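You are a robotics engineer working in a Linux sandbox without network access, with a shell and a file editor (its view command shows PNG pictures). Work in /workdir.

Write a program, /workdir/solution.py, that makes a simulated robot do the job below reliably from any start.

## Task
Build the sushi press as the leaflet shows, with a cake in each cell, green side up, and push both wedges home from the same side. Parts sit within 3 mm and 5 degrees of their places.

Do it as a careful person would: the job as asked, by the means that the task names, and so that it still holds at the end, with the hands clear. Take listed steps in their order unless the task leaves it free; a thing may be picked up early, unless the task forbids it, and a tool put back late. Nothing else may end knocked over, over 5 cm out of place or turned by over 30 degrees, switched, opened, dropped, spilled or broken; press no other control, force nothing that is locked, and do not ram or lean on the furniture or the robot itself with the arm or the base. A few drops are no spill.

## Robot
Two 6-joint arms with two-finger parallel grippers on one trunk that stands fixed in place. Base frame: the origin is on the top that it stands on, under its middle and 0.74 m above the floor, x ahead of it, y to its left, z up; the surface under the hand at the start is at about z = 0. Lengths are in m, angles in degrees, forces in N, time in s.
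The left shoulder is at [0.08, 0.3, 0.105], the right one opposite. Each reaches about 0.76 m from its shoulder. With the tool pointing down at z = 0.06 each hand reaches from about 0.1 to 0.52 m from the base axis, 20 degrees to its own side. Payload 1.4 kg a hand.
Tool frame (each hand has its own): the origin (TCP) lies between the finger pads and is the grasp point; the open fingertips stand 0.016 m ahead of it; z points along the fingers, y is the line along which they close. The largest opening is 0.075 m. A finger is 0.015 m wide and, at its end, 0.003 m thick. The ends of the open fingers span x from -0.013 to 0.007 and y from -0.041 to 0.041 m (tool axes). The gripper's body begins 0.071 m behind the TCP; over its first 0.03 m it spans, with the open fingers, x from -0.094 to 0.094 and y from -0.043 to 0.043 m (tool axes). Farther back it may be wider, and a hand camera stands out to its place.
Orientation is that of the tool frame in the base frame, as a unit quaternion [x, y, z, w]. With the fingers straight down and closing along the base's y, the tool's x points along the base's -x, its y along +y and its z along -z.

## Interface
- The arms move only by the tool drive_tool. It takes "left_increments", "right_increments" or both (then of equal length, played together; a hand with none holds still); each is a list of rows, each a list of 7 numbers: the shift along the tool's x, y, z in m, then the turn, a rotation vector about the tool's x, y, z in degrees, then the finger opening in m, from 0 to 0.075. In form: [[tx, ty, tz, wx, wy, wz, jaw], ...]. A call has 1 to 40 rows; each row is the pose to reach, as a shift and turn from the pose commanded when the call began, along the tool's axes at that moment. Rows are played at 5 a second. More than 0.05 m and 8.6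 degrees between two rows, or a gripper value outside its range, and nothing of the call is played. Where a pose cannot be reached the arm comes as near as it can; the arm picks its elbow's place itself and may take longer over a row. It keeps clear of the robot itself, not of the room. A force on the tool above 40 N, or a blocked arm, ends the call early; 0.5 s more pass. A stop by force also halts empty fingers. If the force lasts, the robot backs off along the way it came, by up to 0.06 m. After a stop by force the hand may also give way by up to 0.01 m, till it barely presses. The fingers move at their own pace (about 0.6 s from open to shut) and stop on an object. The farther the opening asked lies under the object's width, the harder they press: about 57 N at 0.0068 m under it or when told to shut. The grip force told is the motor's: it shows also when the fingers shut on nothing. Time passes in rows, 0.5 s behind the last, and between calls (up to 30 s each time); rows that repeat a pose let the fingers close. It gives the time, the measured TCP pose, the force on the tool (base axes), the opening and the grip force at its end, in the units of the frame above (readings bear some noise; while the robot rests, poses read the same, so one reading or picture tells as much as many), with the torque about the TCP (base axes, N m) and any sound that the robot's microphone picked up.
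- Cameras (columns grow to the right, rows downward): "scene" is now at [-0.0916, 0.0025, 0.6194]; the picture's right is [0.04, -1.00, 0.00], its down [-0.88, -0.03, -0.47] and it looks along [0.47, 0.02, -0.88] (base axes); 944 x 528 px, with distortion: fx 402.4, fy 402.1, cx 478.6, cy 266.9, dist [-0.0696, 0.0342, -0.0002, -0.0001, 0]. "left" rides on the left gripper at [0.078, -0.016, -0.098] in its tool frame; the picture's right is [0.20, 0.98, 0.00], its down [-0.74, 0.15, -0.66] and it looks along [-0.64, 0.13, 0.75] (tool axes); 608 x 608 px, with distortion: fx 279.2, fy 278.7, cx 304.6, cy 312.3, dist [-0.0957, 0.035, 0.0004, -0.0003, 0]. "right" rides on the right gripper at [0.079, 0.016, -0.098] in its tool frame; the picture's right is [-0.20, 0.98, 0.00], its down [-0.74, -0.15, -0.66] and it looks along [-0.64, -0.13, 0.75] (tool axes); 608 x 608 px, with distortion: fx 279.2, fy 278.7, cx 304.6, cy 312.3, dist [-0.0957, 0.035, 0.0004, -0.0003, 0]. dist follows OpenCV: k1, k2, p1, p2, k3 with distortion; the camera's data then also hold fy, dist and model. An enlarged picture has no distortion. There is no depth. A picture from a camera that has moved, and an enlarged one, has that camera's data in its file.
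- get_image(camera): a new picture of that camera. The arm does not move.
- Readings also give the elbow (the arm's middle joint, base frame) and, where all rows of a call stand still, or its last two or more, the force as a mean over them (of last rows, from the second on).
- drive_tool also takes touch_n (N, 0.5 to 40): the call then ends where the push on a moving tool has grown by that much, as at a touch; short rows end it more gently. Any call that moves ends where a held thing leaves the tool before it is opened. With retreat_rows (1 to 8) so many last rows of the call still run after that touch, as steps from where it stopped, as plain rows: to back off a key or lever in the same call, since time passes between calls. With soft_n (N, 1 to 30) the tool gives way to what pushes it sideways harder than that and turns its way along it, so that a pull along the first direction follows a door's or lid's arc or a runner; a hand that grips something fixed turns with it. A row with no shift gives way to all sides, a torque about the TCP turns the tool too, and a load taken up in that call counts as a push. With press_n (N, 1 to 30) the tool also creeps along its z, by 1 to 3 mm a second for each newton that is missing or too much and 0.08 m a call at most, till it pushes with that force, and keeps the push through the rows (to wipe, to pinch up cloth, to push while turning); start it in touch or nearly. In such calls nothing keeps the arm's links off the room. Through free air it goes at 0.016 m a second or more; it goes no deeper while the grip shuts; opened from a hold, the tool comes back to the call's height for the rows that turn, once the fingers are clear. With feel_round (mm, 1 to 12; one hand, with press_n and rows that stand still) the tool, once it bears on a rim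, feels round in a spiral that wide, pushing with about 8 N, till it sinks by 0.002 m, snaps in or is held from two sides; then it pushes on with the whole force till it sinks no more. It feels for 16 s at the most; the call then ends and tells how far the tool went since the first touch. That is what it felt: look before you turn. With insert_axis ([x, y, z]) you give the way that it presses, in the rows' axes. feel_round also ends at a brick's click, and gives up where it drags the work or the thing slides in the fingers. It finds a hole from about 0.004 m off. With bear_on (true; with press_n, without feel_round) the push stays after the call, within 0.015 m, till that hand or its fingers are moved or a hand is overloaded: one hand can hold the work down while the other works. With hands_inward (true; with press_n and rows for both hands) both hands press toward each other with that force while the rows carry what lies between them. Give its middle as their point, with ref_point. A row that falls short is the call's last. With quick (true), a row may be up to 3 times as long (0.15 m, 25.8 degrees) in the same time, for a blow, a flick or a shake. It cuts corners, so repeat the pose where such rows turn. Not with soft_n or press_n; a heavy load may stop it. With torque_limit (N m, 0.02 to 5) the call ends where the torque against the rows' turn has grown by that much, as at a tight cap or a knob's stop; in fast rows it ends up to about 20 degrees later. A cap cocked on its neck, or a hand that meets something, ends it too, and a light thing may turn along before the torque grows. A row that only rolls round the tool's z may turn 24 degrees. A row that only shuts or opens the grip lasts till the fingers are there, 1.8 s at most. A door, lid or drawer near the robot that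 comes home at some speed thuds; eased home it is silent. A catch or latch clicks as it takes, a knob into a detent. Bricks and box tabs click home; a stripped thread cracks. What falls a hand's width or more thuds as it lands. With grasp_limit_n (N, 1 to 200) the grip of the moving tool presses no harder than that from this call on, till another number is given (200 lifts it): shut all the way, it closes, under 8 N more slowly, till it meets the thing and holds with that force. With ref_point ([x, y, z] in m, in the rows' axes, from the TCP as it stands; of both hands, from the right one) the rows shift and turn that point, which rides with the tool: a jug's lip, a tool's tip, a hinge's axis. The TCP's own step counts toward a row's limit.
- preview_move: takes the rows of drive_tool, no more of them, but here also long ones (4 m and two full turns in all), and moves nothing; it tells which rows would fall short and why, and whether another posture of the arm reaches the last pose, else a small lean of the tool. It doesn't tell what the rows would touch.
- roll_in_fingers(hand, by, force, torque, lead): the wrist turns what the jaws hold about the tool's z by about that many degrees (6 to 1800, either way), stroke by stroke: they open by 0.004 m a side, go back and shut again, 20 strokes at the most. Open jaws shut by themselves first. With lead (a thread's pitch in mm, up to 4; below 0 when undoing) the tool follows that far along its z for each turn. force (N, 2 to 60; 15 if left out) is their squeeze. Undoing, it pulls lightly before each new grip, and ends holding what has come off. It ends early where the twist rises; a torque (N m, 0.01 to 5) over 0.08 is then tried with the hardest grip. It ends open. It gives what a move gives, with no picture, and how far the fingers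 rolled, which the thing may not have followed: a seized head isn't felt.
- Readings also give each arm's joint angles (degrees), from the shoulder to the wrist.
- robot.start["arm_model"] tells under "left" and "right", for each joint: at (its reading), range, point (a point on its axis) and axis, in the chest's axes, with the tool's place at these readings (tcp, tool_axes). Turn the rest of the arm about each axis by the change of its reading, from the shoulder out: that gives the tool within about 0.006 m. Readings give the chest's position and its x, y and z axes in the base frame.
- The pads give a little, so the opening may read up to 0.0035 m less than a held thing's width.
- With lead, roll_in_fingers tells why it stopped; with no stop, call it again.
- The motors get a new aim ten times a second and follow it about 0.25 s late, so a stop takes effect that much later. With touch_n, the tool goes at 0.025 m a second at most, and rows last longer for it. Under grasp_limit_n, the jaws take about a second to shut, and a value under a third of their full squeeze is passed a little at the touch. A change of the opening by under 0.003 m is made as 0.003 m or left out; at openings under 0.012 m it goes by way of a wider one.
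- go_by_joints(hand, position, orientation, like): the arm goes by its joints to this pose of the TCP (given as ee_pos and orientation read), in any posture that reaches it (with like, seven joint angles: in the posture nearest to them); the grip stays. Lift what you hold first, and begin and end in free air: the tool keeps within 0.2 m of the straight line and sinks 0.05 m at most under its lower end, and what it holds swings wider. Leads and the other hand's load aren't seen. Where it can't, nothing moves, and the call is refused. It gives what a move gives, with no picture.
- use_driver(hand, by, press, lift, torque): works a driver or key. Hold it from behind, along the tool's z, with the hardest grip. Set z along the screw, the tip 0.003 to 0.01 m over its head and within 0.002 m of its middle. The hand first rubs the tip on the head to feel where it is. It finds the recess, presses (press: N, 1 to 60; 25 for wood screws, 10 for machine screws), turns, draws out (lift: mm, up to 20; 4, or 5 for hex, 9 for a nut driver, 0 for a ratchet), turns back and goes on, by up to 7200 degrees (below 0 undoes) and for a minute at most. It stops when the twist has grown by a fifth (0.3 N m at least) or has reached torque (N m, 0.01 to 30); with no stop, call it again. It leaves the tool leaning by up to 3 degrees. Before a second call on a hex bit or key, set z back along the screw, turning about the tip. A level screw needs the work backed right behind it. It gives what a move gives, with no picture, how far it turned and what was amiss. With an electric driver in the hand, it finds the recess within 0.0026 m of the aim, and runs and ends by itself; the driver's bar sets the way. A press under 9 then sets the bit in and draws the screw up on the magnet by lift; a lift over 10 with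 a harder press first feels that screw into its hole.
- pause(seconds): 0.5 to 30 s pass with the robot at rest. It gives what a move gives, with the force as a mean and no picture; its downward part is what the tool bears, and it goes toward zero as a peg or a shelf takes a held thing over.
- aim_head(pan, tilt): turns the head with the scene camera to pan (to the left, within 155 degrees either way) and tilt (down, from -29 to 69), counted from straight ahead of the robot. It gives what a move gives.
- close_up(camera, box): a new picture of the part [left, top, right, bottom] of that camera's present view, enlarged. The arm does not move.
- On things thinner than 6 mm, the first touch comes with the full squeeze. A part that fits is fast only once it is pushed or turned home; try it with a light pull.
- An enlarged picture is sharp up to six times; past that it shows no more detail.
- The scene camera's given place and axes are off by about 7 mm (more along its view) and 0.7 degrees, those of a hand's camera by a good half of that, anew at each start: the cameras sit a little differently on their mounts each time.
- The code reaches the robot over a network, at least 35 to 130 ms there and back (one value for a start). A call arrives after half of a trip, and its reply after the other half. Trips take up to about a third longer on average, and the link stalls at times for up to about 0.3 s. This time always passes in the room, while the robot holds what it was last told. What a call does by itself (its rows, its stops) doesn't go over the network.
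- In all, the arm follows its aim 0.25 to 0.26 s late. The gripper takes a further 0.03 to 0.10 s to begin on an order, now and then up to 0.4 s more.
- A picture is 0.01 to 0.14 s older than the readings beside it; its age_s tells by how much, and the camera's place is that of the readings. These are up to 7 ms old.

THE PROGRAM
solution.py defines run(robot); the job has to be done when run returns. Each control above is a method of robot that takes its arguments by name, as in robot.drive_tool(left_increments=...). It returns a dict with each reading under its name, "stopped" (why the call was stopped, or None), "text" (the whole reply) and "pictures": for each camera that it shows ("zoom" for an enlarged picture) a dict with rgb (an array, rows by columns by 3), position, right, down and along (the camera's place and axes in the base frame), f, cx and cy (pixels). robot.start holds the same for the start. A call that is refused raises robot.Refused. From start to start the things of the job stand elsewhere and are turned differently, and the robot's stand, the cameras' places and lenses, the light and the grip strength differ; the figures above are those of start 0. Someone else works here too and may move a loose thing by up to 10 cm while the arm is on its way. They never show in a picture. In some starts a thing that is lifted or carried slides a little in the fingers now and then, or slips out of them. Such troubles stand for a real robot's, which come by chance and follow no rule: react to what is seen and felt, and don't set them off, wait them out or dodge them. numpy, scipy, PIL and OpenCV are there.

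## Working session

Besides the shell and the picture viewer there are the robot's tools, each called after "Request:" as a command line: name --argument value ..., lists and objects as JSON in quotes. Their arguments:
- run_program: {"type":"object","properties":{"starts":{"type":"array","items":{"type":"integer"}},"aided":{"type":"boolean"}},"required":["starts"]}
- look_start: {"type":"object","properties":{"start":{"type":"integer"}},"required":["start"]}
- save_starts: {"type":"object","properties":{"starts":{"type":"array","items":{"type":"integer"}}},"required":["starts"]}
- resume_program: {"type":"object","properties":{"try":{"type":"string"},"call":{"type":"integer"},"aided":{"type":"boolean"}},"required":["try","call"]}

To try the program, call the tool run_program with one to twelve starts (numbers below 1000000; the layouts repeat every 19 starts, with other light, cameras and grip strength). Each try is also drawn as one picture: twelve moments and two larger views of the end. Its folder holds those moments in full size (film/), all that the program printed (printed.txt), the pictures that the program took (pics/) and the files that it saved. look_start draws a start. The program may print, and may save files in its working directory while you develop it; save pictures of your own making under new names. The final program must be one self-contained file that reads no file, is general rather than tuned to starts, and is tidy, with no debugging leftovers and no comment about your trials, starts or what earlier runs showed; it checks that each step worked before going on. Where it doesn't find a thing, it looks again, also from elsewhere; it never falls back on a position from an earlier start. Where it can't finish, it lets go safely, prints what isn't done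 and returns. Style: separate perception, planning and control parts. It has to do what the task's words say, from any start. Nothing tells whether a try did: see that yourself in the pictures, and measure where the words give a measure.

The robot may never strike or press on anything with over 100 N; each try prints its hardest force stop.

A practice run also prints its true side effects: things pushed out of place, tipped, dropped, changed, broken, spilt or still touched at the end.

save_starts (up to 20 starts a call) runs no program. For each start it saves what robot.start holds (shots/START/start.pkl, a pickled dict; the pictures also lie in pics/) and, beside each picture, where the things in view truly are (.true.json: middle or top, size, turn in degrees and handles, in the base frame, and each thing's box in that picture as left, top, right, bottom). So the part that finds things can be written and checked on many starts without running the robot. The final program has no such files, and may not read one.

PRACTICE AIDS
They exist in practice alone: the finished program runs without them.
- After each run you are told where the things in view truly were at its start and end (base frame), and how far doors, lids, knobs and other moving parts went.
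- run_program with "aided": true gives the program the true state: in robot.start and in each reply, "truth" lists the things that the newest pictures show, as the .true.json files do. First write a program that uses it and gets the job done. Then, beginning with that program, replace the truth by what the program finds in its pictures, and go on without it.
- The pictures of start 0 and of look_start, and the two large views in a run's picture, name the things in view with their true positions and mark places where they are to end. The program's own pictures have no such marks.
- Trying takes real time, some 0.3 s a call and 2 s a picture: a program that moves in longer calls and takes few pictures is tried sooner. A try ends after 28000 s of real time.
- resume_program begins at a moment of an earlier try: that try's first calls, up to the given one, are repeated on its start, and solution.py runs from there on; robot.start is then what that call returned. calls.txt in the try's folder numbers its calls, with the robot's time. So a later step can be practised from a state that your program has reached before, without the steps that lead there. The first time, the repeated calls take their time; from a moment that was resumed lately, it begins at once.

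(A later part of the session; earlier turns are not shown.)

```bash
cd /workdir && cat src/32_search.py src/34_world.py src/40_kinematics.py
```

```text
# ======================================================================================
# Perception: searching pictures for things
# ======================================================================================
MAIN_MATERIAL = {'base': PALE, 'mould board': BOARD, 'cake board': BOARD, 'cake': GREEN, 'bar': ORANGE, 'wedge': DARK}
SEARCH_ROUNDS = (('base',), ('mould board', 'cake board'), ('long wall', 'lid', 'bar', 'cake'),
                 ('end wall', 'divider'), ('wedge',))
BOARDS = SEARCH_ROUNDS[1]


class Body(Node):
    """A thing on the table."""

    def __init__(self, kind, T):
        super().__init__(T, SHAPES[kind])
        self.kind, self.agreement, self.quality, self.rested = kind, 0.0, 0.0, []

    def middle(self):
        return apply(self.T, self.shape.centre)

    def corners(self):
        return apply(self.T, self.shape.corners)

    def level_spread(self, shifts, turns):
        """A covariance with deviations along and round the world's axes, at the thing's middle."""
        return spread(shifts, turns, inverse(self.T) @ pose(self.middle()))


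class Ground:
    """The height of what is known to stand on the table."""

    def __init__(self, bodies):
        self.bodies = list(bodies)

    def height(self, spots):
        spots = np.c_[np.asarray(spots)[:, :2], np.zeros(len(spots))]
        eye, heights = np.r_[spots[:, :2].mean(0), 100.0], np.zeros(len(spots))
        for body in self.bodies:
            heights = np.maximum(heights, eye[2] * (1 - body.shape.entry(body.T, eye, spots)[0]))
        return heights

    def resting_prior(self, body, slack, twist):
        """Keeps a body flat on what is under it, unless that is uneven. Slack (mm) and twist (degrees) are level play."""
        middle, up = body.middle(), body.T[:3, np.abs(body.T[2, :3]).argmax()]
        lean = skew(up * np.sign(up[2])) @ Z
        level = pose(middle, rotation(lean)) @ pose(-middle) @ body.T
        corners = apply(level, body.shape.corners)
        bottom = corners[:, 2].min()
        feet = corners[corners[:, 2] < bottom + 3 * MM]
        heights = self.height(np.vstack([middle, feet + 0.08 * (middle - feet)]))
        if np.ptp(heights) < 2 * MM and np.linalg.norm(lean) < 7 * DEG and abs(heights[0] - bottom) < 12 * MM:
            play = 3 if body.kind == 'wedge' else 0.5
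            return Prior(body, body.level_spread((slack, slack, 0.6), (play, play, twist)), moved(level, (heights[0] - bottom) * Z))
        play = min(8.0, 0.3 / body.shape.radius)
        return Prior(body, body.level_spread((slack + 1, slack + 1, 4), (play, play, twist)))


class Evidence:
    """How each pixel of a view speaks for or against a material; what is explained already says nothing."""

    def __init__(self, view, known, sharper):
        self.view, self.sharper = view, sharper
        self.free = ~view.covered([b for b in known if b.kind not in BOARDS], 2 * MM)
        self.free[[0, -1]], self.free[:, [0, -1]] = False, False
        self.within, self.beside = (np.vstack(np.moveaxis(layers, -1, 0) * self.free)
                                    for layers in ((view.chances + view.likeness) / 2 - 0.5, 0.5 - view.chances))

    def score(self, shape, turns, spots, margin, detail):
        """For poses given as rotations and positions: how well the colours fit inside the outline and just beyond it."""
        view, camera, height = self.view, self.view.camera.T, len(self.free)
        turns, spots = camera[:3, :3].T @ turns, apply(inverse(camera), spots)
        eyes = np.float32(-(spots[:, None] @ turns)[:, 0])
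        lens = np.array([[view.focal[0], 0, view.middle[0]], [0, view.focal[1], view.middle[1]], [0, 0, 2]])
        turns, spots = np.float32(lens @ turns), np.float32(spots @ lens.T)

        def facing(points, normals):
            return eyes @ np.float32(normals.T) - np.float32((points * normals).sum(1))

        def mean(layers, points, materials, weights):
            u, v, w = (spots[:, k, None] + turns[..., k, :] @ np.float32(points.T) for k in range(3))
            values = cv2.remap(layers, u / w, np.clip(v / w, 0, height - 1) + np.float32(materials * height), cv2.INTER_NEAREST)
            return np.einsum('ij,ij->i', values, weights) / (weights.sum(1) + 1e-9)
        points, normals = shape.face_points[:detail], shape.face_normals[:detail]
        inside = mean(self.within, points, shape.face_materials[:detail], np.maximum(facing(points, normals), 0))
        rim = np.nonzero(shape.convex)[0]
        rim = rim[::max(1, round(0.8 * len(rim) / detail))]
        points, normals = shape.points[rim], shape.normals[rim]
        outline = np.float32(facing(points, normals[:, 0]) * facing(points, normals[:, 1]) < 0)
        outward = normals.sum(1) / np.linalg.norm(normals.sum(1), axis=1, keepdims=True)
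        return inside + mean(self.beside, points + margin * outward, shape.flank_materials[rim, 0], outline)

    def seeds(self, kind, height, ground, zone, spacing):
        """Spots of the zone where a thing's middle, at that height, would show near pixels of its colour."""
        view = self.view
        coloured = (view.chances[..., MAIN_MATERIAL.get(kind, PALE)] > 0.5) & self.free
        coloured = cv2.morphologyEx(coloured.astype(np.uint8), cv2.MORPH_OPEN, np.ones((2, 2), np.uint8))
        grid = np.stack(np.meshgrid(*[np.arange(low, high, spacing) for low, high in zone], [0.0]), -1).reshape(-1, 3)
        grid = grid[view.inside(view.project(grid + height * Z), -60)]
        for other in self.sharper:
            grid = grid[~other.inside(other.project(grid + height * Z), 50)]
        if not len(grid) or not coloured.any():
            return grid[:0]
        grid[:, 2] = ground.height(grid)
        away = cv2.distanceTransform(1 - coloured, cv2.DIST_L2, 3)[..., None] * 2
        pixels, depth = view.project(grid + height * Z), np.linalg.norm(grid - view.camera.T[:3, 3], axis=1)
        reach = {'base': 12, 'cake': 8, 'mould board': 30, 'cake board': 30}.get(kind, 3) * MM
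        return grid[view.inside(pixels) & (view.look_up(away, pixels, 0) * depth / view.focal[0] < reach)][:30000]

    def sightings(self, kind, ground, zone, most):
        """The poses that the colours suggest, each with its score."""
        shape, rng, found = SHAPES[kind], np.random.default_rng(0), []
        spacing = 15 * MM if kind in BOARDS else 10 * MM if kind == 'base' else 5.5 * MM
        margin, step = 0.6 * spacing, min(15 * DEG, 2 * spacing / shape.radius)
        for rest, turns in RESTS.get(kind, [(UPRIGHT, 0)]):
            T = lying(kind, rest)
            coloured = apply(T, shape.face_points[shape.face_materials == MAIN_MATERIAL.get(kind, PALE)])
            seeds = self.seeds(kind, np.median(coloured[:, 2]), ground, zone, spacing)
            if not len(seeds):
                continue
            yaws = np.arange(0, math.pi if kind != 'wedge' and abs(rest[2, 2]) > 0.9 else 2 * math.pi, step)
            scores = np.array([self.score(shape, P[:3, :3], seeds + P[:3, 3], margin, 64)
                               for P in (turn(Z, yaw) @ T for yaw in yaws)])
            for _ in range(most):
                i, j = np.unravel_index(scores.argmax(), scores.shape)
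                if scores[i, j] < 0.2:
                    break
                spot, yaw = seeds[j], yaws[i]
                for width in (0.6, 0.25):
                    spots = spot + rng.normal(size=(120, 3)) * width * spacing * np.array([1, 1, 0])
                    angles = yaw + rng.normal(size=120) * width * step
                    spins = Rotation.from_rotvec(np.outer(angles, Z)).as_matrix()
                    tried = self.score(shape, spins @ T[:3, :3], spots + spins @ T[:3, 3], 0.6 * margin, 150)
                    spot, yaw = spots[tried.argmax()], angles[tried.argmax()]
                found.append((float(tried.max()) - 0.03 * (turns > 0), kind, lying(kind, rest, spot, yaw)))
                alike = np.abs(np.angle(np.exp(2j * math.pi * (yaws - yaws[i]) / (yaws[-1] + step)))) < 50 * DEG
                scores[np.ix_(alike, np.linalg.norm(seeds - seeds[j], axis=1) < 0.45 * shape.radius)] = -1
        return found


def overlap(a, b):
    """Whether two bodies claim the same space."""
    def inside(one, other):
        points = apply(inverse(other.T) @ one.T, one.shape.face_points)
        return ((points > other.shape.low - 2 * MM) & (points < other.shape.high + 2 * MM)).all(1).mean()
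    return max(inside(a, b), inside(b, a)) > 0.25


def search(wanted, views, known, zone, least=0.5):
    """Looks for things, given as {kind: how many}, that the known bodies don't explain. Gives the new bodies."""
    ground, sightings = Ground(b for b in known if b.kind in ('base',) + BOARDS or b.carrier in known), []
    for number, view in enumerate(views if wanted else ()):
        evidence = Evidence(view, known, [v for v in views[:number] if v.camera is view.camera])
        for kind, count in wanted.items():
            sightings += evidence.sightings(kind, ground, zone, count + 2)
    tried, fitted, found = [], [], []
    sightings.sort(key=lambda s: -s[0])
    for score, kind, T in sightings:
        body = Body(kind, T)
        rivals = [(s, other) for s, other in tried if overlap(body, other)]
        twin = any(other.kind == kind and np.less(distance(T, other.T @ flip), (10 * MM, 20 * DEG)).all()
                   for _, other in rivals for flip in symmetries(kind))
        enough = sum(b.kind == kind and b.quality > least + 0.12 for b in best_of(fitted, wanted)) == wanted[kind]
        if twin or score < 0.3 or len(rivals) >= 5 or (rivals and score < rivals[0][0] - 0.2) or (enough and not rivals):
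            continue
        tried.append((score, Body(kind, T)))
        prior = ground.resting_prior(body, 2 + 0.02 * body.shape.radius / MM, min(6.0, 0.25 / body.shape.radius))
        body.agreement, number, _ = locate([(view, body) for view in views], known + [body], prior, 2)
        body.quality = (0.75 * body.agreement + 0.25 * score) * number / (number + 8)
        if body.quality > least:
            fitted.append(body)
    return best_of(fitted, wanted)


def best_of(bodies, wanted):
    chosen = []
    for body in sorted(bodies, key=lambda b: -b.quality):
        if sum(b.kind == body.kind for b in chosen) < wanted[body.kind] and not any(overlap(body, b) for b in chosen):
            chosen.append(body)
    return chosen


def symmetries(kind):
    return [np.eye(4)] if kind == 'wedge' else [np.eye(4), turn(Z, math.pi)]



# ======================================================================================
# Perception: what is known of the table
# ======================================================================================
class Slot:
    """A part's place in the base's frame, as the leaflet shows it.

    Counted in mm from there along `way`, the part is well outside at `clear` and meets its neighbours at `entry`.
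    Where the fingers have no room, it may be let go short of its place by one of `drops`.
    """

    def __init__(self, name, kind, position, across, clear, entry, drops=(0,), way=Z):
        self.name, self.kind, self.way, self.body = name, kind, way, None
        self.local = pose(np.array(position) * MM) @ turn(Z, 90 * DEG * across)
        self.clear, self.entry, self.drops = clear * MM, entry * MM, np.array(drops) * MM

    def poses(self, base, out=0.0):
        """The equivalent poses of the part, that far out of its place."""
        return [base.T @ moved(self.local, out * self.way) @ flip for flip in symmetries(self.kind)]

    def offset(self, base, body):
        """How the body lies against its place: the shift of its middle in the base's frame, and its turn."""
        T = min(self.poses(base), key=lambda T: distance(T, body.T)[1])
        return (body.middle() - apply(T, body.shape.centre)) @ base.T[:3, :3], distance(T, body.T)[1]


def leaflet_slots():
    sides = (('left', -1), ('right', 1))
    return ([Slot(f'{name} long wall', 'long wall', (0, s * GROOVE_Y, SLAB_TOP), False, 18, 6)
             for name, s in (('far', 1), ('near', -1))]
            + [Slot(f'{name} {kind}', kind, (s * x, 0, FLOOR_TOP), True, 46, 19.4, (0, 4, 8, 12))
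               for kind, x in (('end wall', END_WALL_X), ('divider', DIVIDER_X)) for name, s in sides]
            + [Slot(f'{name} cake', 'cake', (s * CELL_PITCH, 0, FLOOR_TOP), False, 46, 38, (16, 19, 22, 25, 28))
               for name, s in (('middle', 0),) + sides]
            + [Slot('lid', 'lid', (0, 0, 56), False, 17, 8), Slot('bar', 'bar', (0, 0, 94), False, 54, 46)]
            + [Slot(f'{name} wedge', 'wedge', (s * POST_X, -6, 108), False, 41, 32, way=-Y) for name, s in sides])


FLOOR = Shape([block(both(2000), both(2000), (-500, 0))])
# Round the press's own part of the table nothing is looked at: the arms keep off the wall and high above the sides.
WORK_ZONE = np.array([(-0.40, 0.34), (-0.62, 0.62)])
SURROUNDINGS = Shape([block((370, 900), both(1500), (0, 900))]
                     + [block(xs, (s * 625, s * 1500), (0, top)) for s in (-1, 1) for xs, top in (((-900, 400), 110), ((20, 400), 300))])


class World:
    """The things found so far. Parts in the press ride on its base, and a held part rides on the hand's camera."""

    def __init__(self):
        self.bodies, self.slots, self.home = [], leaflet_slots(), None

    def of_kind(self, *kinds):
        return [body for body in self.bodies if body.kind in kinds]

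    @property
    def base(self):
        return self.of_kind('base')[0]

    def press(self):
        return [self.base] + [slot.body for slot in self.slots if slot.body]

    def loose(self):
        return [body for body in self.bodies if body.kind in RESTS and body.carrier is None]

    def missing(self, kinds):
        return {kind: COUNTS[kind] - len(self.of_kind(kind)) for kind in kinds if len(self.of_kind(kind)) < COUNTS[kind]}

    def zone(self):
        return WORK_ZONE + self.home[:2, None]

    def ground(self, without=None):
        return Ground(b for b in self.of_kind(*BOARDS) + self.press() if b is not without)

    def seat(self, slot, body):
        nearest = min(slot.poses(self.base), key=lambda T: distance(T, body.T)[1])
        body.ride_on(self.base)
        body.T, slot.body = nearest, body

    def obstacles(self, without=None):
        nodes = [Node(np.eye(4), FLOOR), Node(np.eye(4), ROBOT_STAND)]
        if self.home is not None:
            nodes.append(Node(pose(self.home), SURROUNDINGS))
        return nodes + [Node(body.T, LEAFLET_STAND) if body.kind == 'leaflet' else body
                        for body in self.bodies if body is not without]


# ======================================================================================
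# Planning: arm kinematics
# ======================================================================================
SIDES = ('left', 'right')
ARM_FOOT = {'left': np.array([0.06, 0.3, 0.105]), 'right': np.array([0.06, -0.3, 0.105])}
SHOULDER, UPPER_ARM, FOREARM, WRIST = 0.02, 0.264, (0.245, 0.06), 0.074
TOOL_IN_WRIST = pose((0.1663, 0, -0.044), np.array([[0, 0, 1.0], [0, 1, 0], [-1, 0, 0]]))
JOINT_AXES = (Z, Y, Y, Y, Z, X)
JOINT_OFFSETS = np.array([[0, 0, 0], [SHOULDER, 0, 0], [0, 0, UPPER_ARM], [FOREARM[0], 0, FOREARM[1]],
                          [WRIST, 0, 0], [0, 0, 0]])
JOINT_LOW = np.array([-146, -88, -70, -88, -88, -118]) * DEG
JOINT_HIGH = np.array([146, 118, 85, 88, 88, 118]) * DEG


def link_poses(side, q):
    """Poses of the six links and, last, of the tool."""
    T, poses = pose(ARM_FOOT[side]), []
    for offset, axis, angle in zip(JOINT_OFFSETS, JOINT_AXES, q):
        T = T @ pose(offset, rotation(axis * angle))
        poses.append(T)
    return poses + [T @ TOOL_IN_WRIST]


def tool_pose(side, q):
    return link_poses(side, q)[-1]


def joint_angles(side, T):
    """The elbow-up joint angles of tool poses, whatever their limits; NaN where a pose is too far."""
    W = T @ inverse(TOOL_IN_WRIST)
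    px, py, pz = np.moveaxis(W[..., :3, 3] - ARM_FOOT[side], -1, 0)
    yaw = np.arctan2(py, px)
    c, s = np.cos(yaw)[..., None], np.sin(yaw)[..., None]
    ahead, aside = c * W[..., 0, :3] + s * W[..., 1, :3], c * W[..., 1, :3] - s * W[..., 0, :3]
    swing = np.arcsin(np.clip(aside[..., 0], -1, 1))
    pitch = np.arctan2(-W[..., 2, 0], ahead[..., 0])
    roll = np.arctan2(-aside[..., 2], aside[..., 1])
    r = np.hypot(px, py) - SHOULDER - WRIST * np.cos(pitch)
    h = pz + WRIST * np.sin(pitch)
    fore, reach = math.hypot(*FOREARM), np.hypot(r, h)
    cosine = (UPPER_ARM ** 2 + reach ** 2 - fore ** 2) / (2 * UPPER_ARM * np.maximum(reach, 1e-6))
    lean = np.arctan2(r, h) - np.arccos(np.where(np.abs(cosine) < 1, cosine, np.nan))
    dip = np.arctan2(UPPER_ARM * np.cos(lean) - h, r - UPPER_ARM * np.sin(lean)) + math.atan2(FOREARM[1], FOREARM[0])
    return np.stack([yaw, lean, dip - lean, pitch - dip, swing, roll], -1)


def joint_margin(q):
    return np.nan_to_num(np.minimum(q - JOINT_LOW, JOINT_HIGH - q).min(-1), nan=-1.0)


class Calibration:
    """Where an arm truly is for given joint readings, learnt from what its camera sees (a Kalman filter).

    The state holds the joints' zero errors, the foot's pose error, the camera's mounting error and the joints' sag.
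    """
    DEVIATIONS = np.r_[[1.6 * DEG] * 6, [7 * MM] * 3, [0.8 * DEG] * 3, [3 * MM] * 3, [0.35 * DEG] * 3, [0.12 * DEG] * 3]
    MASSES = ((1, (0, 0, 0.13), 1.0), (2, (0.125, 0, 0.05), 0.9), (3, (0.06, 0, 0.02), 0.75), (5, (0.09, 0, -0.015), 0.75))
    MOUNT = slice(12, 18)

    def __init__(self, side, mount):
        self.side, self.told_mount = side, mount
        self.state, self.covariance = np.zeros(21), np.diag(self.DEVIATIONS ** 2)
        self.rest, self.rest_at = np.zeros(6), np.zeros(6)

    def _foot(self, state):
        return pose(ARM_FOOT[self.side]) @ from_twist(state[6:12]) @ pose(-ARM_FOOT[self.side])

    def _loads(self, q):
        links = link_poses(self.side, q)
        outward = links[0][:3, 0]
        return np.array([sum(9.81 * mass * (apply(links[k], centre) - links[j][:3, 3]) @ outward
                             for k, centre, mass in self.MASSES if k >= j) for j in (1, 2, 3)]) - (5, 5, 0)

    def _model(self, q, state, loads):
        return self._foot(state) @ tool_pose(self.side, q + state[:6] + np.r_[0, state[18:] * loads, 0, 0])

    def mount(self):
        return self.told_mount @ from_twist(self.state[self.MOUNT])

    def tool(self, q):
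        """The true tool pose. What the model left unexplained at the last picture counts near that posture."""
        near = math.exp(-(np.linalg.norm(q - self.rest_at) / (25 * DEG)) ** 2)
        return self._model(q, self.state, self._loads(q)) @ from_twist(near * self.rest)

    def links(self, q):
        foot = self._foot(self.state)
        return [foot @ T for T in link_poses(self.side, q + self.state[:6])]

    def rough_joints(self, T):
        return joint_angles(self.side, inverse(self._foot(self.state)) @ T) - self.state[:6]

    def joints(self, T):
        q = goal = self.rough_joints(T)
        for _ in range(2):
            if np.isfinite(q).all():
                q = q + np.nan_to_num(goal - self.rough_joints(self.tool(q)))
        return q

    def _camera(self, q):
        """The camera's pose by the model, its derivative by the state, and its covariance."""
        loads = self._loads(q)

        def at(state):
            return self._model(q, state, loads) @ self.told_mount @ from_twist(state[self.MOUNT])
        C = at(self.state)
        H = np.column_stack([to_twist(inverse(C) @ at(self.state + 1e-5 * e)) / 1e-5 for e in np.eye(21)])
        return C, H, H @ self.covariance @ H.T + spread(0.8, 0.2)

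    def expected_camera(self, q):
        C, _, S = self._camera(q)
        return C, S

    def learn(self, q, camera, covariance):
        """Takes in the camera's pose and covariance as fitted with the expected camera for a prior."""
        C, H, S = self._camera(q)
        gain = self.covariance @ H.T @ np.linalg.inv(S)
        self.state = self.state + gain @ to_twist(inverse(C) @ camera)
        self.covariance = self.covariance - gain @ (S - covariance) @ gain.T + np.diag((0.02 * self.DEVIATIONS) ** 2)
        self.pin(q, camera)

    def pin(self, q, camera):
        self.rest_at = q
        self.rest = to_twist(inverse(self._model(q, self.state, self._loads(q))) @ camera @ inverse(self.mount()))

    def learn_mount(self, mount, covariance):
        H = np.eye(21)[self.MOUNT]
        gain = self.covariance @ H.T @ np.linalg.inv(H @ self.covariance @ H.T + covariance)
        self.state = self.state + gain @ to_twist(inverse(self.mount()) @ mount)
        self.covariance = self.covariance - gain @ H @ self.covariance
```

```bash
cd /workdir && cat src/62_eyes.py dev/tail.py dev/replay.py
```

```text
# ======================================================================================
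# Perception: taking pictures and keeping the world up to date
# ======================================================================================
SURE, GOOD = 0.7, 0.52


def box_round(lens, camera, points, margin):
    """The box of a camera's plain picture that holds the points and a margin (m) round them."""
    points = (np.asarray(points)[:, None] + margin * np.vstack([np.eye(3), -np.eye(3)])).reshape(-1, 3)
    local = apply(inverse(camera), points)
    flat = np.clip(local[:, :2] / np.maximum(local[:, 2:], 0.02), -1.4, 1.4)
    square = np.minimum((flat ** 2).sum(1, keepdims=True), 2.0)
    pixels = flat * (1 + lens['dist'][0] * square + lens['dist'][1] * square ** 2) * lens['f'] + (lens['cx'], lens['cy'])
    size = np.array(lens['rgb'].shape[1::-1])
    span = size * np.clip((np.ptp(np.clip(pixels, 0, size), axis=0) / size).max(), 0.22, 1)
    middle = (np.clip(pixels, 0, size).min(0) + np.clip(pixels, 0, size).max(0)) / 2
    corner = np.clip(middle - span / 2, 0, size - span)
    return [int(v) for v in np.r_[corner, corner + span]]


def carried_over(covariance, source, target):
    """The covariance of one frame's pose as felt in another frame."""
    A = adjoint(inverse(target) @ source)
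    return A @ covariance @ A.T


class Eyes:
    """Takes pictures and fits the world and the arms' calibrations to them."""

    def __init__(self, rig, arms, world):
        self.rig, self.arms, self.world = rig, arms, world
        self.lenses, self.whites = rig.robot.start['pictures'], {}
        self.scene = self.scene_prior = None

    def _picture(self, name, camera=None, points=None, margin=0.0):
        lens = self.lenses[name]
        box = [0, 0, *lens['rgb'].shape[1::-1]] if points is None else box_round(lens, camera.T, points, margin)
        return self.rig.call('close_up', camera=name, box=box)['pictures']['zoom']

    def _classified(self, name, view, whole):
        """Whole pictures tell the colour of the table in this camera, by which materials are told apart."""
        whites = self.whites.setdefault(name, [])
        white = view.table_colour() if whole and len(whites) < 3 else None
        if white is not None:
            whites.append(white)
        view.classify(np.median(whites, axis=0) if whites else np.full(3, np.median(view.coarse)))
        return view

    def aim_head(self, pan):
        self.rig.call('aim_head', pan=float(pan), tilt=58.0)
        self.scene = None

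    def scene_view(self, points=None, margin=0.0):
        picture = self._picture('scene', self.scene, points, margin)
        if self.scene is None:
            self.scene = Node(told_pose(picture))
            self.scene_prior = Prior(self.scene, spread((5, 5, 8), 0.6))
        screens = [node for arm in self.arms.values() for node in arm.nodes()]
        return self._classified('scene', View(picture, self.scene, screens, 4 * MM), points is None)

    def hand_view(self, arm, points=None, margin=0.0):
        picture = self._picture(arm.side, arm.camera, points, margin)
        arm.update(told_pose(picture) @ inverse(arm.calibration.told_mount))
        screens = arm.nodes()
        for node in screens[len(LINKS):]:
            node.ride_on(arm.camera)
        view = View(picture, arm.camera, screens[:2] + screens[len(LINKS):-1], (1.2 if arm.calibrated else 4) * MM)
        return self._classified(arm.side, view, points is None)

    def _learn(self, arm, covariance):
        arm.calibration.learn(arm.q, arm.camera.T, covariance)

    def _expect(self, arm):
        mean, covariance = arm.calibration.expected_camera(arm.q)
        return Prior(arm.camera, covariance, mean)

    # ---------------------------------------------------------------- the scene camera
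    def find_base(self):
        """Finds the base in the whole scene picture."""
        view = self.scene_view()
        zone = self.world.zone() if self.world.home is not None else ((0.1, 0.6), (-0.45, 0.45))
        seated = self.world.press()[1:] if self.world.of_kind('base') else []
        found = search({'base': 1}, [view], [], zone, 0.25 if seated else 0.4)
        if not found:
            return None
        T = max((found[0].T @ flip for flip in symmetries('base')), key=lambda T: T[0, 1])
        if self.world.home is None:
            self.world.bodies.append(found[0])
            self.world.home = T[:3, 3] * (1, 1, 0)
        self.world.base.T = T
        return view

    def check_press(self, views=None):
        """Follows small shifts of the press in the scene camera; False if it is not where it was."""
        base = self.world.base
        views = views or [self.scene_view(base.corners(), 10 * MM)]
        before, pairs = base.T, [(view, body) for view in views for body in self.world.press()]
        share, number, _ = locate(pairs, self.world.bodies, Prior(base, base.level_spread((2, 2, 0.01), (0.01, 0.01, 1))), 2)
        if share < GOOD or number < 150:
            base.T = before
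        return share >= GOOD or number < 150

    def survey(self, wide=None):
        """Looks the whole table over with the scene camera: forgets what has moved and searches for what is missing."""
        world, first = self.world, wide is not None
        (near, far), (right, left) = world.zone() * (1, 0.97) + ((0.06, 0), (0.04, 0))
        x, y = (near + far) / 2 - 0.04, world.home[1]
        views = [self.scene_view([(a, b, 0) for a in xs for b in ys], 10 * MM)
                 for xs in ((near, x), (x, far)) for ys in ((right + 0.08, y), (y, left - 0.08))]
        views.append(wide or self.scene_view())
        if first:
            self._level_scene(views)
        elif not self.check_press(views) and not (self.find_base() and self.check_press(views)):
            raise Trouble('the press is not to be seen')
        for body in world.loose() + ([] if first else world.of_kind(*BOARDS)):
            traces = trace_all([(view, body) for view in views], world.bodies, 5)
            share, number = agreement(traces, 2.5)
            if share < 0.45 or number < 25:
                world.bodies.remove(body)
        for kinds in SEARCH_ROUNDS[1:]:
            world.bodies += search(world.missing(kinds), views, world.bodies, world.zone(), 0.4 if kinds == BOARDS else 0.47)
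            if first and kinds == BOARDS:
                self._level_scene(views)
                self._find_leaflet(views)
        if first:
            self._level_scene(views)
        return views[-1]

    def _level_scene(self, views):
        """Corrects the scene camera's pose so that the things found lie flat on the table."""
        world, things = self.world, [body for body in self.world.bodies if body.kind != 'leaflet']
        for reach in (6, 4):
            priors = [(world.ground() if body.kind in RESTS else Ground([])).resting_prior(body, 20, 5) for body in things]
            refine([(view, body) for view in views for body in things], world.bodies, priors + [self.scene_prior], reach)
        for body in world.of_kind('base', *BOARDS):
            body.T = Ground([]).resting_prior(body, 1, 1).mean

    def _find_leaflet(self, views):
        """The leaflet stands behind the press; where it isn't made out, the arms keep further off."""
        leaflet = Body('leaflet', pose(self.world.home + (0.164, 0, 0)))
        prior = Prior(leaflet, spread((18, 18, 1), (0.3, 1, 4)))
        if locate([(view, leaflet) for view in views], self.world.bodies + [leaflet], prior, 5)[0] < GOOD:
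            leaflet.T = moved(prior.mean, -0.02 * X)
        self.world.bodies.append(leaflet)

    # ---------------------------------------------------------------- the hands' cameras
    def fit_press(self, arm, views, without=None):
        """Finds where the hand's camera is against the press; False if the press doesn't show as it should."""
        pairs = [(view, body) for view in views for body in self.world.press() if body is not without]
        before, prior = arm.camera.T, self._expect(arm)
        wider = Prior(arm.camera, prior.covariance + carried_over(spread((1.5, 1.5, 0.5), 0.3), self.world.base.T, before), prior.mean)
        share, number, _ = locate(pairs, self.world.bodies, wider, 3 if arm.calibrated else 8)
        if share < GOOD or number < 100:
            arm.camera.T = before
            return False
        self._learn(arm, refine(pairs, self.world.bodies, [prior], 4)[1][arm.camera])
        return True

    def fit_held(self, arm, view):
        """Finds how the held part sits in the fingers; False if it doesn't show there."""
        body, before = arm.held, arm.held.T
        pads, fits = inverse(before) @ arm.tool() @ PAD, []
        for shifts, turns in (((2, 1.5, 2), (1.2, 2.5, 1.2)), ((8, 2, 8), (3, 12, 3))):
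            body.T = before
            share, number, _ = locate([(view, body)], self.world.bodies, Prior(body, spread(shifts, turns, pads)), 4)
            fits.append((share * (number > 30) - 0.03 * len(fits), body.T))
            if fits[-1][0] > SURE - 0.05:
                break
        share, T = max(fits, key=lambda fit: fit[0])
        body.T = T if share > GOOD - 0.07 else before
        return share > GOOD - 0.07

    def learn_from_grip(self, arm, grip):
        """The part's faces lie against the pads, which shows where the camera is on the hand."""
        mount = inverse(arm.held.T @ grip.square) @ arm.camera.T
        arm.calibration.learn_mount(mount, spread((50, 0.5, 50), (1, 30, 1), inverse(mount) @ PAD))
        arm.calibration.pin(arm.q, arm.camera.T)

    def fit_loose(self, arm, body):
        """Finds a loose part near where it should be, from close by; False if it isn't there."""
        world, view = self.world, self.hand_view(arm, body.corners(), 22 * MM)
        camera_prior, prior = self._expect(arm), world.ground().resting_prior(body, 2, 2)
        play = carried_over(camera_prior.covariance, arm.camera.T, body.T) + spread(1.5, min(4.0, 0.1 / body.shape.radius))
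        share, number, _ = locate([(view, body)], world.bodies, Prior(body, prior.covariance + play), 5)
        if share < SURE - 0.1 * (body.kind != 'wedge'):
            rival = self._search_near(body, [view], 40 * MM)
            if rival and rival.agreement > share + 0.03:
                body.T = rival.T
                return True
        if share < GOOD or number < 40:
            return False
        before = arm.camera.T, body.T
        covariances = refine([(view, body)], world.bodies, [camera_prior, prior], 4)[1]
        if camera_prior.cost() + prior.cost() < 25:
            self._learn(arm, covariances[arm.camera])
        else:
            arm.camera.T, body.T = before
        return True

    def _search_near(self, body, views, reach):
        others = [b for b in self.world.bodies if b is not body]
        found = search({body.kind: 1}, views, others, body.middle()[:2, None] + (-reach, reach))
        return found[0] if found else None

    def find_again(self, arm, body):
        """Searches the hand's whole picture for a part that has gone from its place; forgets it if it isn't there."""
        found = self._search_near(body, [self.hand_view(arm)], 0.14)
        if found:
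            body.T = found.T
        else:
            self.world.bodies.remove(body)

    def fit_seated(self, arm, slot, fall):
        """Finds a part that was let go that far out of its slot; False if it doesn't show near there."""
        body, base = slot.body, self.world.base
        view = self.hand_view(arm, body.corners(), 30 * MM)
        self.fit_press(arm, [view], without=body)
        home, fits = body.T, []
        for out in dict.fromkeys((0.0, fall / 2, fall)):
            body.T = moved(home, out * base.T[:3, :3] @ slot.way)
            prior = Prior(body, body.level_spread(2 + out / (4 * MM), min(4.0, 0.15 / body.shape.radius)))
            fits.append((locate([(view, body)], self.world.bodies, prior, 3)[0] - 0.02 * len(fits), body.T))
        share, body.T = max(fits, key=lambda fit: fit[0])
        return share > GOOD - 0.07

    def search_missing(self, arm):
        """Searches the hand's whole picture for whatever is missing; gives the view."""
        view = self.hand_view(arm)
        for kinds in SEARCH_ROUNDS[2:]:
            self.world.bodies += search(self.world.missing(kinds), [view], self.world.bodies, self.world.zone())
        return view


# ---------------- dev harness ----------------
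import pickle,time,traceback,sys,os
np.set_printoptions(precision=1,suppress=True,linewidth=200)
_log=open('dev.txt','w'); _t0=time.time(); _n=[0]; _job=[None]; _truth=[[]]; _pic=[0]
_NAMES={'sushi press base':'base','long mould wall':'long wall','thick end wall':'end wall','thin divider':'divider','knotweed sushi cake':'cake','pressing lid':'lid','cross bar':'bar','wedge':'wedge','sushi mould board':'mould board','sushi cake board':'cake board'}
def L(*a):
    print('%4.0f %4.0f #%d'%(time.time()-_t0,_job[0].rig.readings.get('time_s',0) if _job[0] else 0,_n[0]),*a,file=_log,flush=True)
def _tw(T): return to_twist(T)/np.r_[[MM]*3,[DEG]*3]
class _Robot:
    def __init__(s,r):
        s.r=r; s.start=r.start; s.Refused=r.Refused; s.f=None if os.environ.get('REPLAY') else open('calls.pkl','wb'); s.save('start',{},r.start); _truth[0]=r.start.get('truth',[])
    def save(s,name,kw,rep):
        if s.f is None: return
        rep=dict(rep); rep['pictures']={k:dict(p,rgb=cv2.imencode('.png',np.ascontiguousarray(p['rgb']),[cv2.IMWRITE_PNG_COMPRESSION,1])[1]) for k,p in (rep.get('pictures') or {}).items()}
        pickle.dump((name,kw,rep),s.f); s.f.flush()
    def __getattr__(s,name):
        def f(**kw):
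            rep=getattr(s.r,name)(**kw); _n[0]+=1; s.save(name,kw,rep)
            if rep.get('truth'): _truth[0]=rep['truth']
            if name=='drive_tool':
                side='left' if 'left_increments' in kw else 'right'
                snd=[l for l in rep.get('text','').split('\n') if 'sound' in l.lower() or 'heard' in l.lower()]
                if rep['stopped'] or snd or 'touch_n' in kw or 'short' in rep.get('text',''): L('      drive',side,len(kw[side+'_increments']),np.array(kw[side+'_increments'][-1][:3])/MM,{k:v for k,v in kw.items() if 'incr' not in k},'F',np.array(rep[side+'_contact_force']),'w %.1f'%(rep[side+'_gripper_width']/MM),(rep['stopped'] or '')[:70],snd or '','SHORT' if 'short' in rep.get('text','') else '')
            return rep
        return f
def _err(b):
    ts=[t for t in _truth[0] if _NAMES.get(t['name'])==b.kind]
    if not ts: return ''
    t=min(ts,key=lambda t:np.linalg.norm(b.middle()-t['centre']))
    return 'err %s yaw %.0f/%.0f tilt %.0f/%.0f'%((b.middle()-t['centre'])/MM,math.atan2(b.T[1,0],b.T[0,0])/DEG,t['yaw'],math.acos(min(1,b.T[2,2]))/DEG,t['tilt'])
def _draw(views,bodies,tag):
    for view in views:
        im=np.ascontiguousarray((255*(view.rgb[...,::-1]/255)**.75).astype(np.uint8))
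        for b in bodies:
            if not view.shows(b): continue
            t=Trace(view,b,_job[0].world.bodies,most=500)
            for u in view.project(apply(b.T,t.points)): cv2.circle(im,tuple(np.round(u*16).astype(int)),12,(255,0,0) if b.carrier is not view.camera else (0,0,255),-1,cv2.LINE_AA,4)
        cv2.putText(im,'%d %s'%(_n[0],tag),(4,16),0,.55,(0,255,255),2)
        os.makedirs('ov',exist_ok=True); _pic[0]+=1; cv2.imwrite('ov/%03d_%03d_%s.jpg'%(_n[0],_pic[0],tag),im)
def _wrap(cls,name,after=None,before=None):
    f=getattr(cls,name)
    def g(s,*a,**k):
        c=before(s,*a,**k) if before else None
        r=f(s,*a,**k)
        if after: after(s,r,c,*a,**k)
        return r
    setattr(cls,name,g)
_last=[None]; _views=[]
_locate=locate
def locate(*a,**k):
    r=_locate(*a,**k); _last[0]='%.2f/%d'%r[:2]; return r
_wrap(Eyes,'hand_view',lambda s,r,c,*a,**k:_views.append(r) or _views.__delitem__(slice(0,-5)))
_wrap(Eyes,'scene_view',lambda s,r,c,*a,**k:_views.append(r) or _views.__delitem__(slice(0,-5)))
def _a(s,r,c,arm,views,without=None):
    L('    press',arm.side,r,_last[0],'cam moved',_tw(inverse(c)@arm.camera.T),'mount',arm.calibration.state[12:15]/MM,'sd',np.sqrt(np.diag(arm.calibration.covariance)[12:15])/MM)
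    if without is None: _draw(views,s.world.bodies,'press')
_wrap(Eyes,'fit_press',_a,lambda s,arm,*a,**k:arm.camera.T)
def _a(s,r,c,arm,view):
    P=inverse(arm.tool()@PAD); L('    held',r,_last[0],'moved',_tw(P@arm.held.T@inverse(P@c)),'w %.1f'%(arm.width()/MM),_err(arm.held))
    if sys._getframe(2).f_code.co_name!='look_at_held' or not r: _draw([view],[arm.held],'held')
_wrap(Eyes,'fit_held',_a,lambda s,arm,view:arm.held.T)
def _a(s,r,c,arm,body):
    L('    loose',body.kind,r,_last[0],'moved',_tw(inverse(c[0])@body.T),'cam',_tw(inverse(c[1])@arm.camera.T),_err(body)); _draw(_views[-1:],s.world.bodies,'loose')
_wrap(Eyes,'fit_loose',_a,lambda s,arm,body:(body.T,arm.camera.T))
def _a(s,r,c,arm,slot,fall):
    o,a=slot.offset(s.world.base,slot.body); L('    seated',r,_last[0],o/MM,'%.1f deg'%(a/DEG),_err(slot.body)); _draw(_views[-1:],s.world.bodies,'seated')
_wrap(Eyes,'fit_seated',_a)
_wrap(Eyes,'check_press',lambda s,r,c,*a:L('    check',r,_last[0],_tw(inverse(c)@s.world.base.T)),lambda s,*a:s.world.base.T)
def _a(s,r,c,*a):
    L('  survey: missing',s.world.missing(COUNTS),'cam',_tw(inverse(s.scene_prior.mean)@s.scene.T))
    for b in s.world.bodies: L('      %-11s q%.2f'%(b.kind,b.quality),b.middle()/MM,'tilt %.0f'%(math.acos(min(1,b.T[2,2]))/DEG),_err(b))
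    _draw(_views[-5:],s.world.bodies,'survey')
_wrap(Eyes,'survey',_a)
_wrap(Eyes,'search_missing',lambda s,r,c,arm:(L('    sweep missing',s.world.missing(RESTS)),_draw([r],s.world.bodies,'sweep')))
_wrap(Eyes,'find_again',lambda s,r,c,arm,b:(L('    find again',b in s.world.bodies,b.middle()/MM,_err(b)),_draw(_views[-1:],s.world.bodies,'again')))
def _v(v): return v and '%s w%.0f tilt %.0f %s jaw %.0f g%.1f c%.1f drop %s at %s'%(v.side,v.grip.width/MM,math.acos(min(1,-v.T[2,2]))/DEG,'cam-low' if v.T[2,0]<-.1 else 'cam-high' if v.T[2,0]>.1 else '',v.jaw/MM,getattr(v.grip,'cost',0),v.cost,v.drop,v.T[:3,3]/MM)
_choose=choose_part
def choose_part(w,c,slot):
    r=_choose(w,c,slot); L('PICK',slot.name,r and _v(r[1]),r and (r[1].grip.askew/DEG if r[1].grip.askew.any() else '')); return r
_wrap(Router,'next_visit',lambda s,r,c,*a:L('PUT',_v(r)))
_wrap(Arm,'feel_to',lambda s,r,c,T,f:L('    feel_to left %.1f'%(r/MM),(s.tool()[:3,3]-T[:3,3])/MM,'%.1f deg'%(distance(s.tool(),T)[1]/DEG)))
_wrap(Arm,'set_jaw',lambda s,r,c,jaw,**k:k and L('    shut',k,'w %.1f'%(s.width()/MM),'N',s.rig.readings[s.side+'_gripper_force']))
_wrap(Job,'__init__',lambda s,r,c,*a:_job.__setitem__(0,s))
_print=print
def print(*a,**k):
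    _print(*a,**k)
    if not k: L('!!',*a)
_run=run
def run(robot):
    try: _run(_Robot(robot))
    except Exception: print(traceback.format_exc()[-1500:])
    L('end')
# replays a logged try offline with the present code, till the calls diverge:  python3 dev/replay.py runs/NNN [loose]
import sys,os,glob,pickle
os.environ['REPLAY']='1'
d=os.path.abspath(glob.glob(sys.argv[1]+'*')[0]); os.makedirs('/tmp/replay',exist_ok=True); os.system('rm -rf /tmp/replay/*'); os.chdir('/tmp/replay')
for f in sorted(glob.glob('/workdir/src/*.py'))+['/workdir/dev/tail.py']: exec(compile(open(f).read(),f,'exec'))
def calls(d):
    f=open(d+'/calls.pkl','rb')
    while True:
        try: name,kw,rep=pickle.load(f)
        except EOFError: return
        for p in rep['pictures'].values(): p['rgb']=cv2.imdecode(p['rgb'],-1)
        yield name,kw,rep
class End(BaseException): pass
class Replay:
    class Refused(Exception): pass
    def __init__(s): s.it=calls(d); s.start=next(s.it)[2]
    def __getattr__(s,name):
        def f(**kw):
            n,k,rep=next(s.it,(None,None,None))
            if n!=name or set(k)!=set(kw) or _n[0]>=int(os.environ.get('STOP',1e9)): L('diverged',n,name); raise End
            return rep
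        return f
if __name__=='__main__':
    try: run(Replay())
    except End: pass
```

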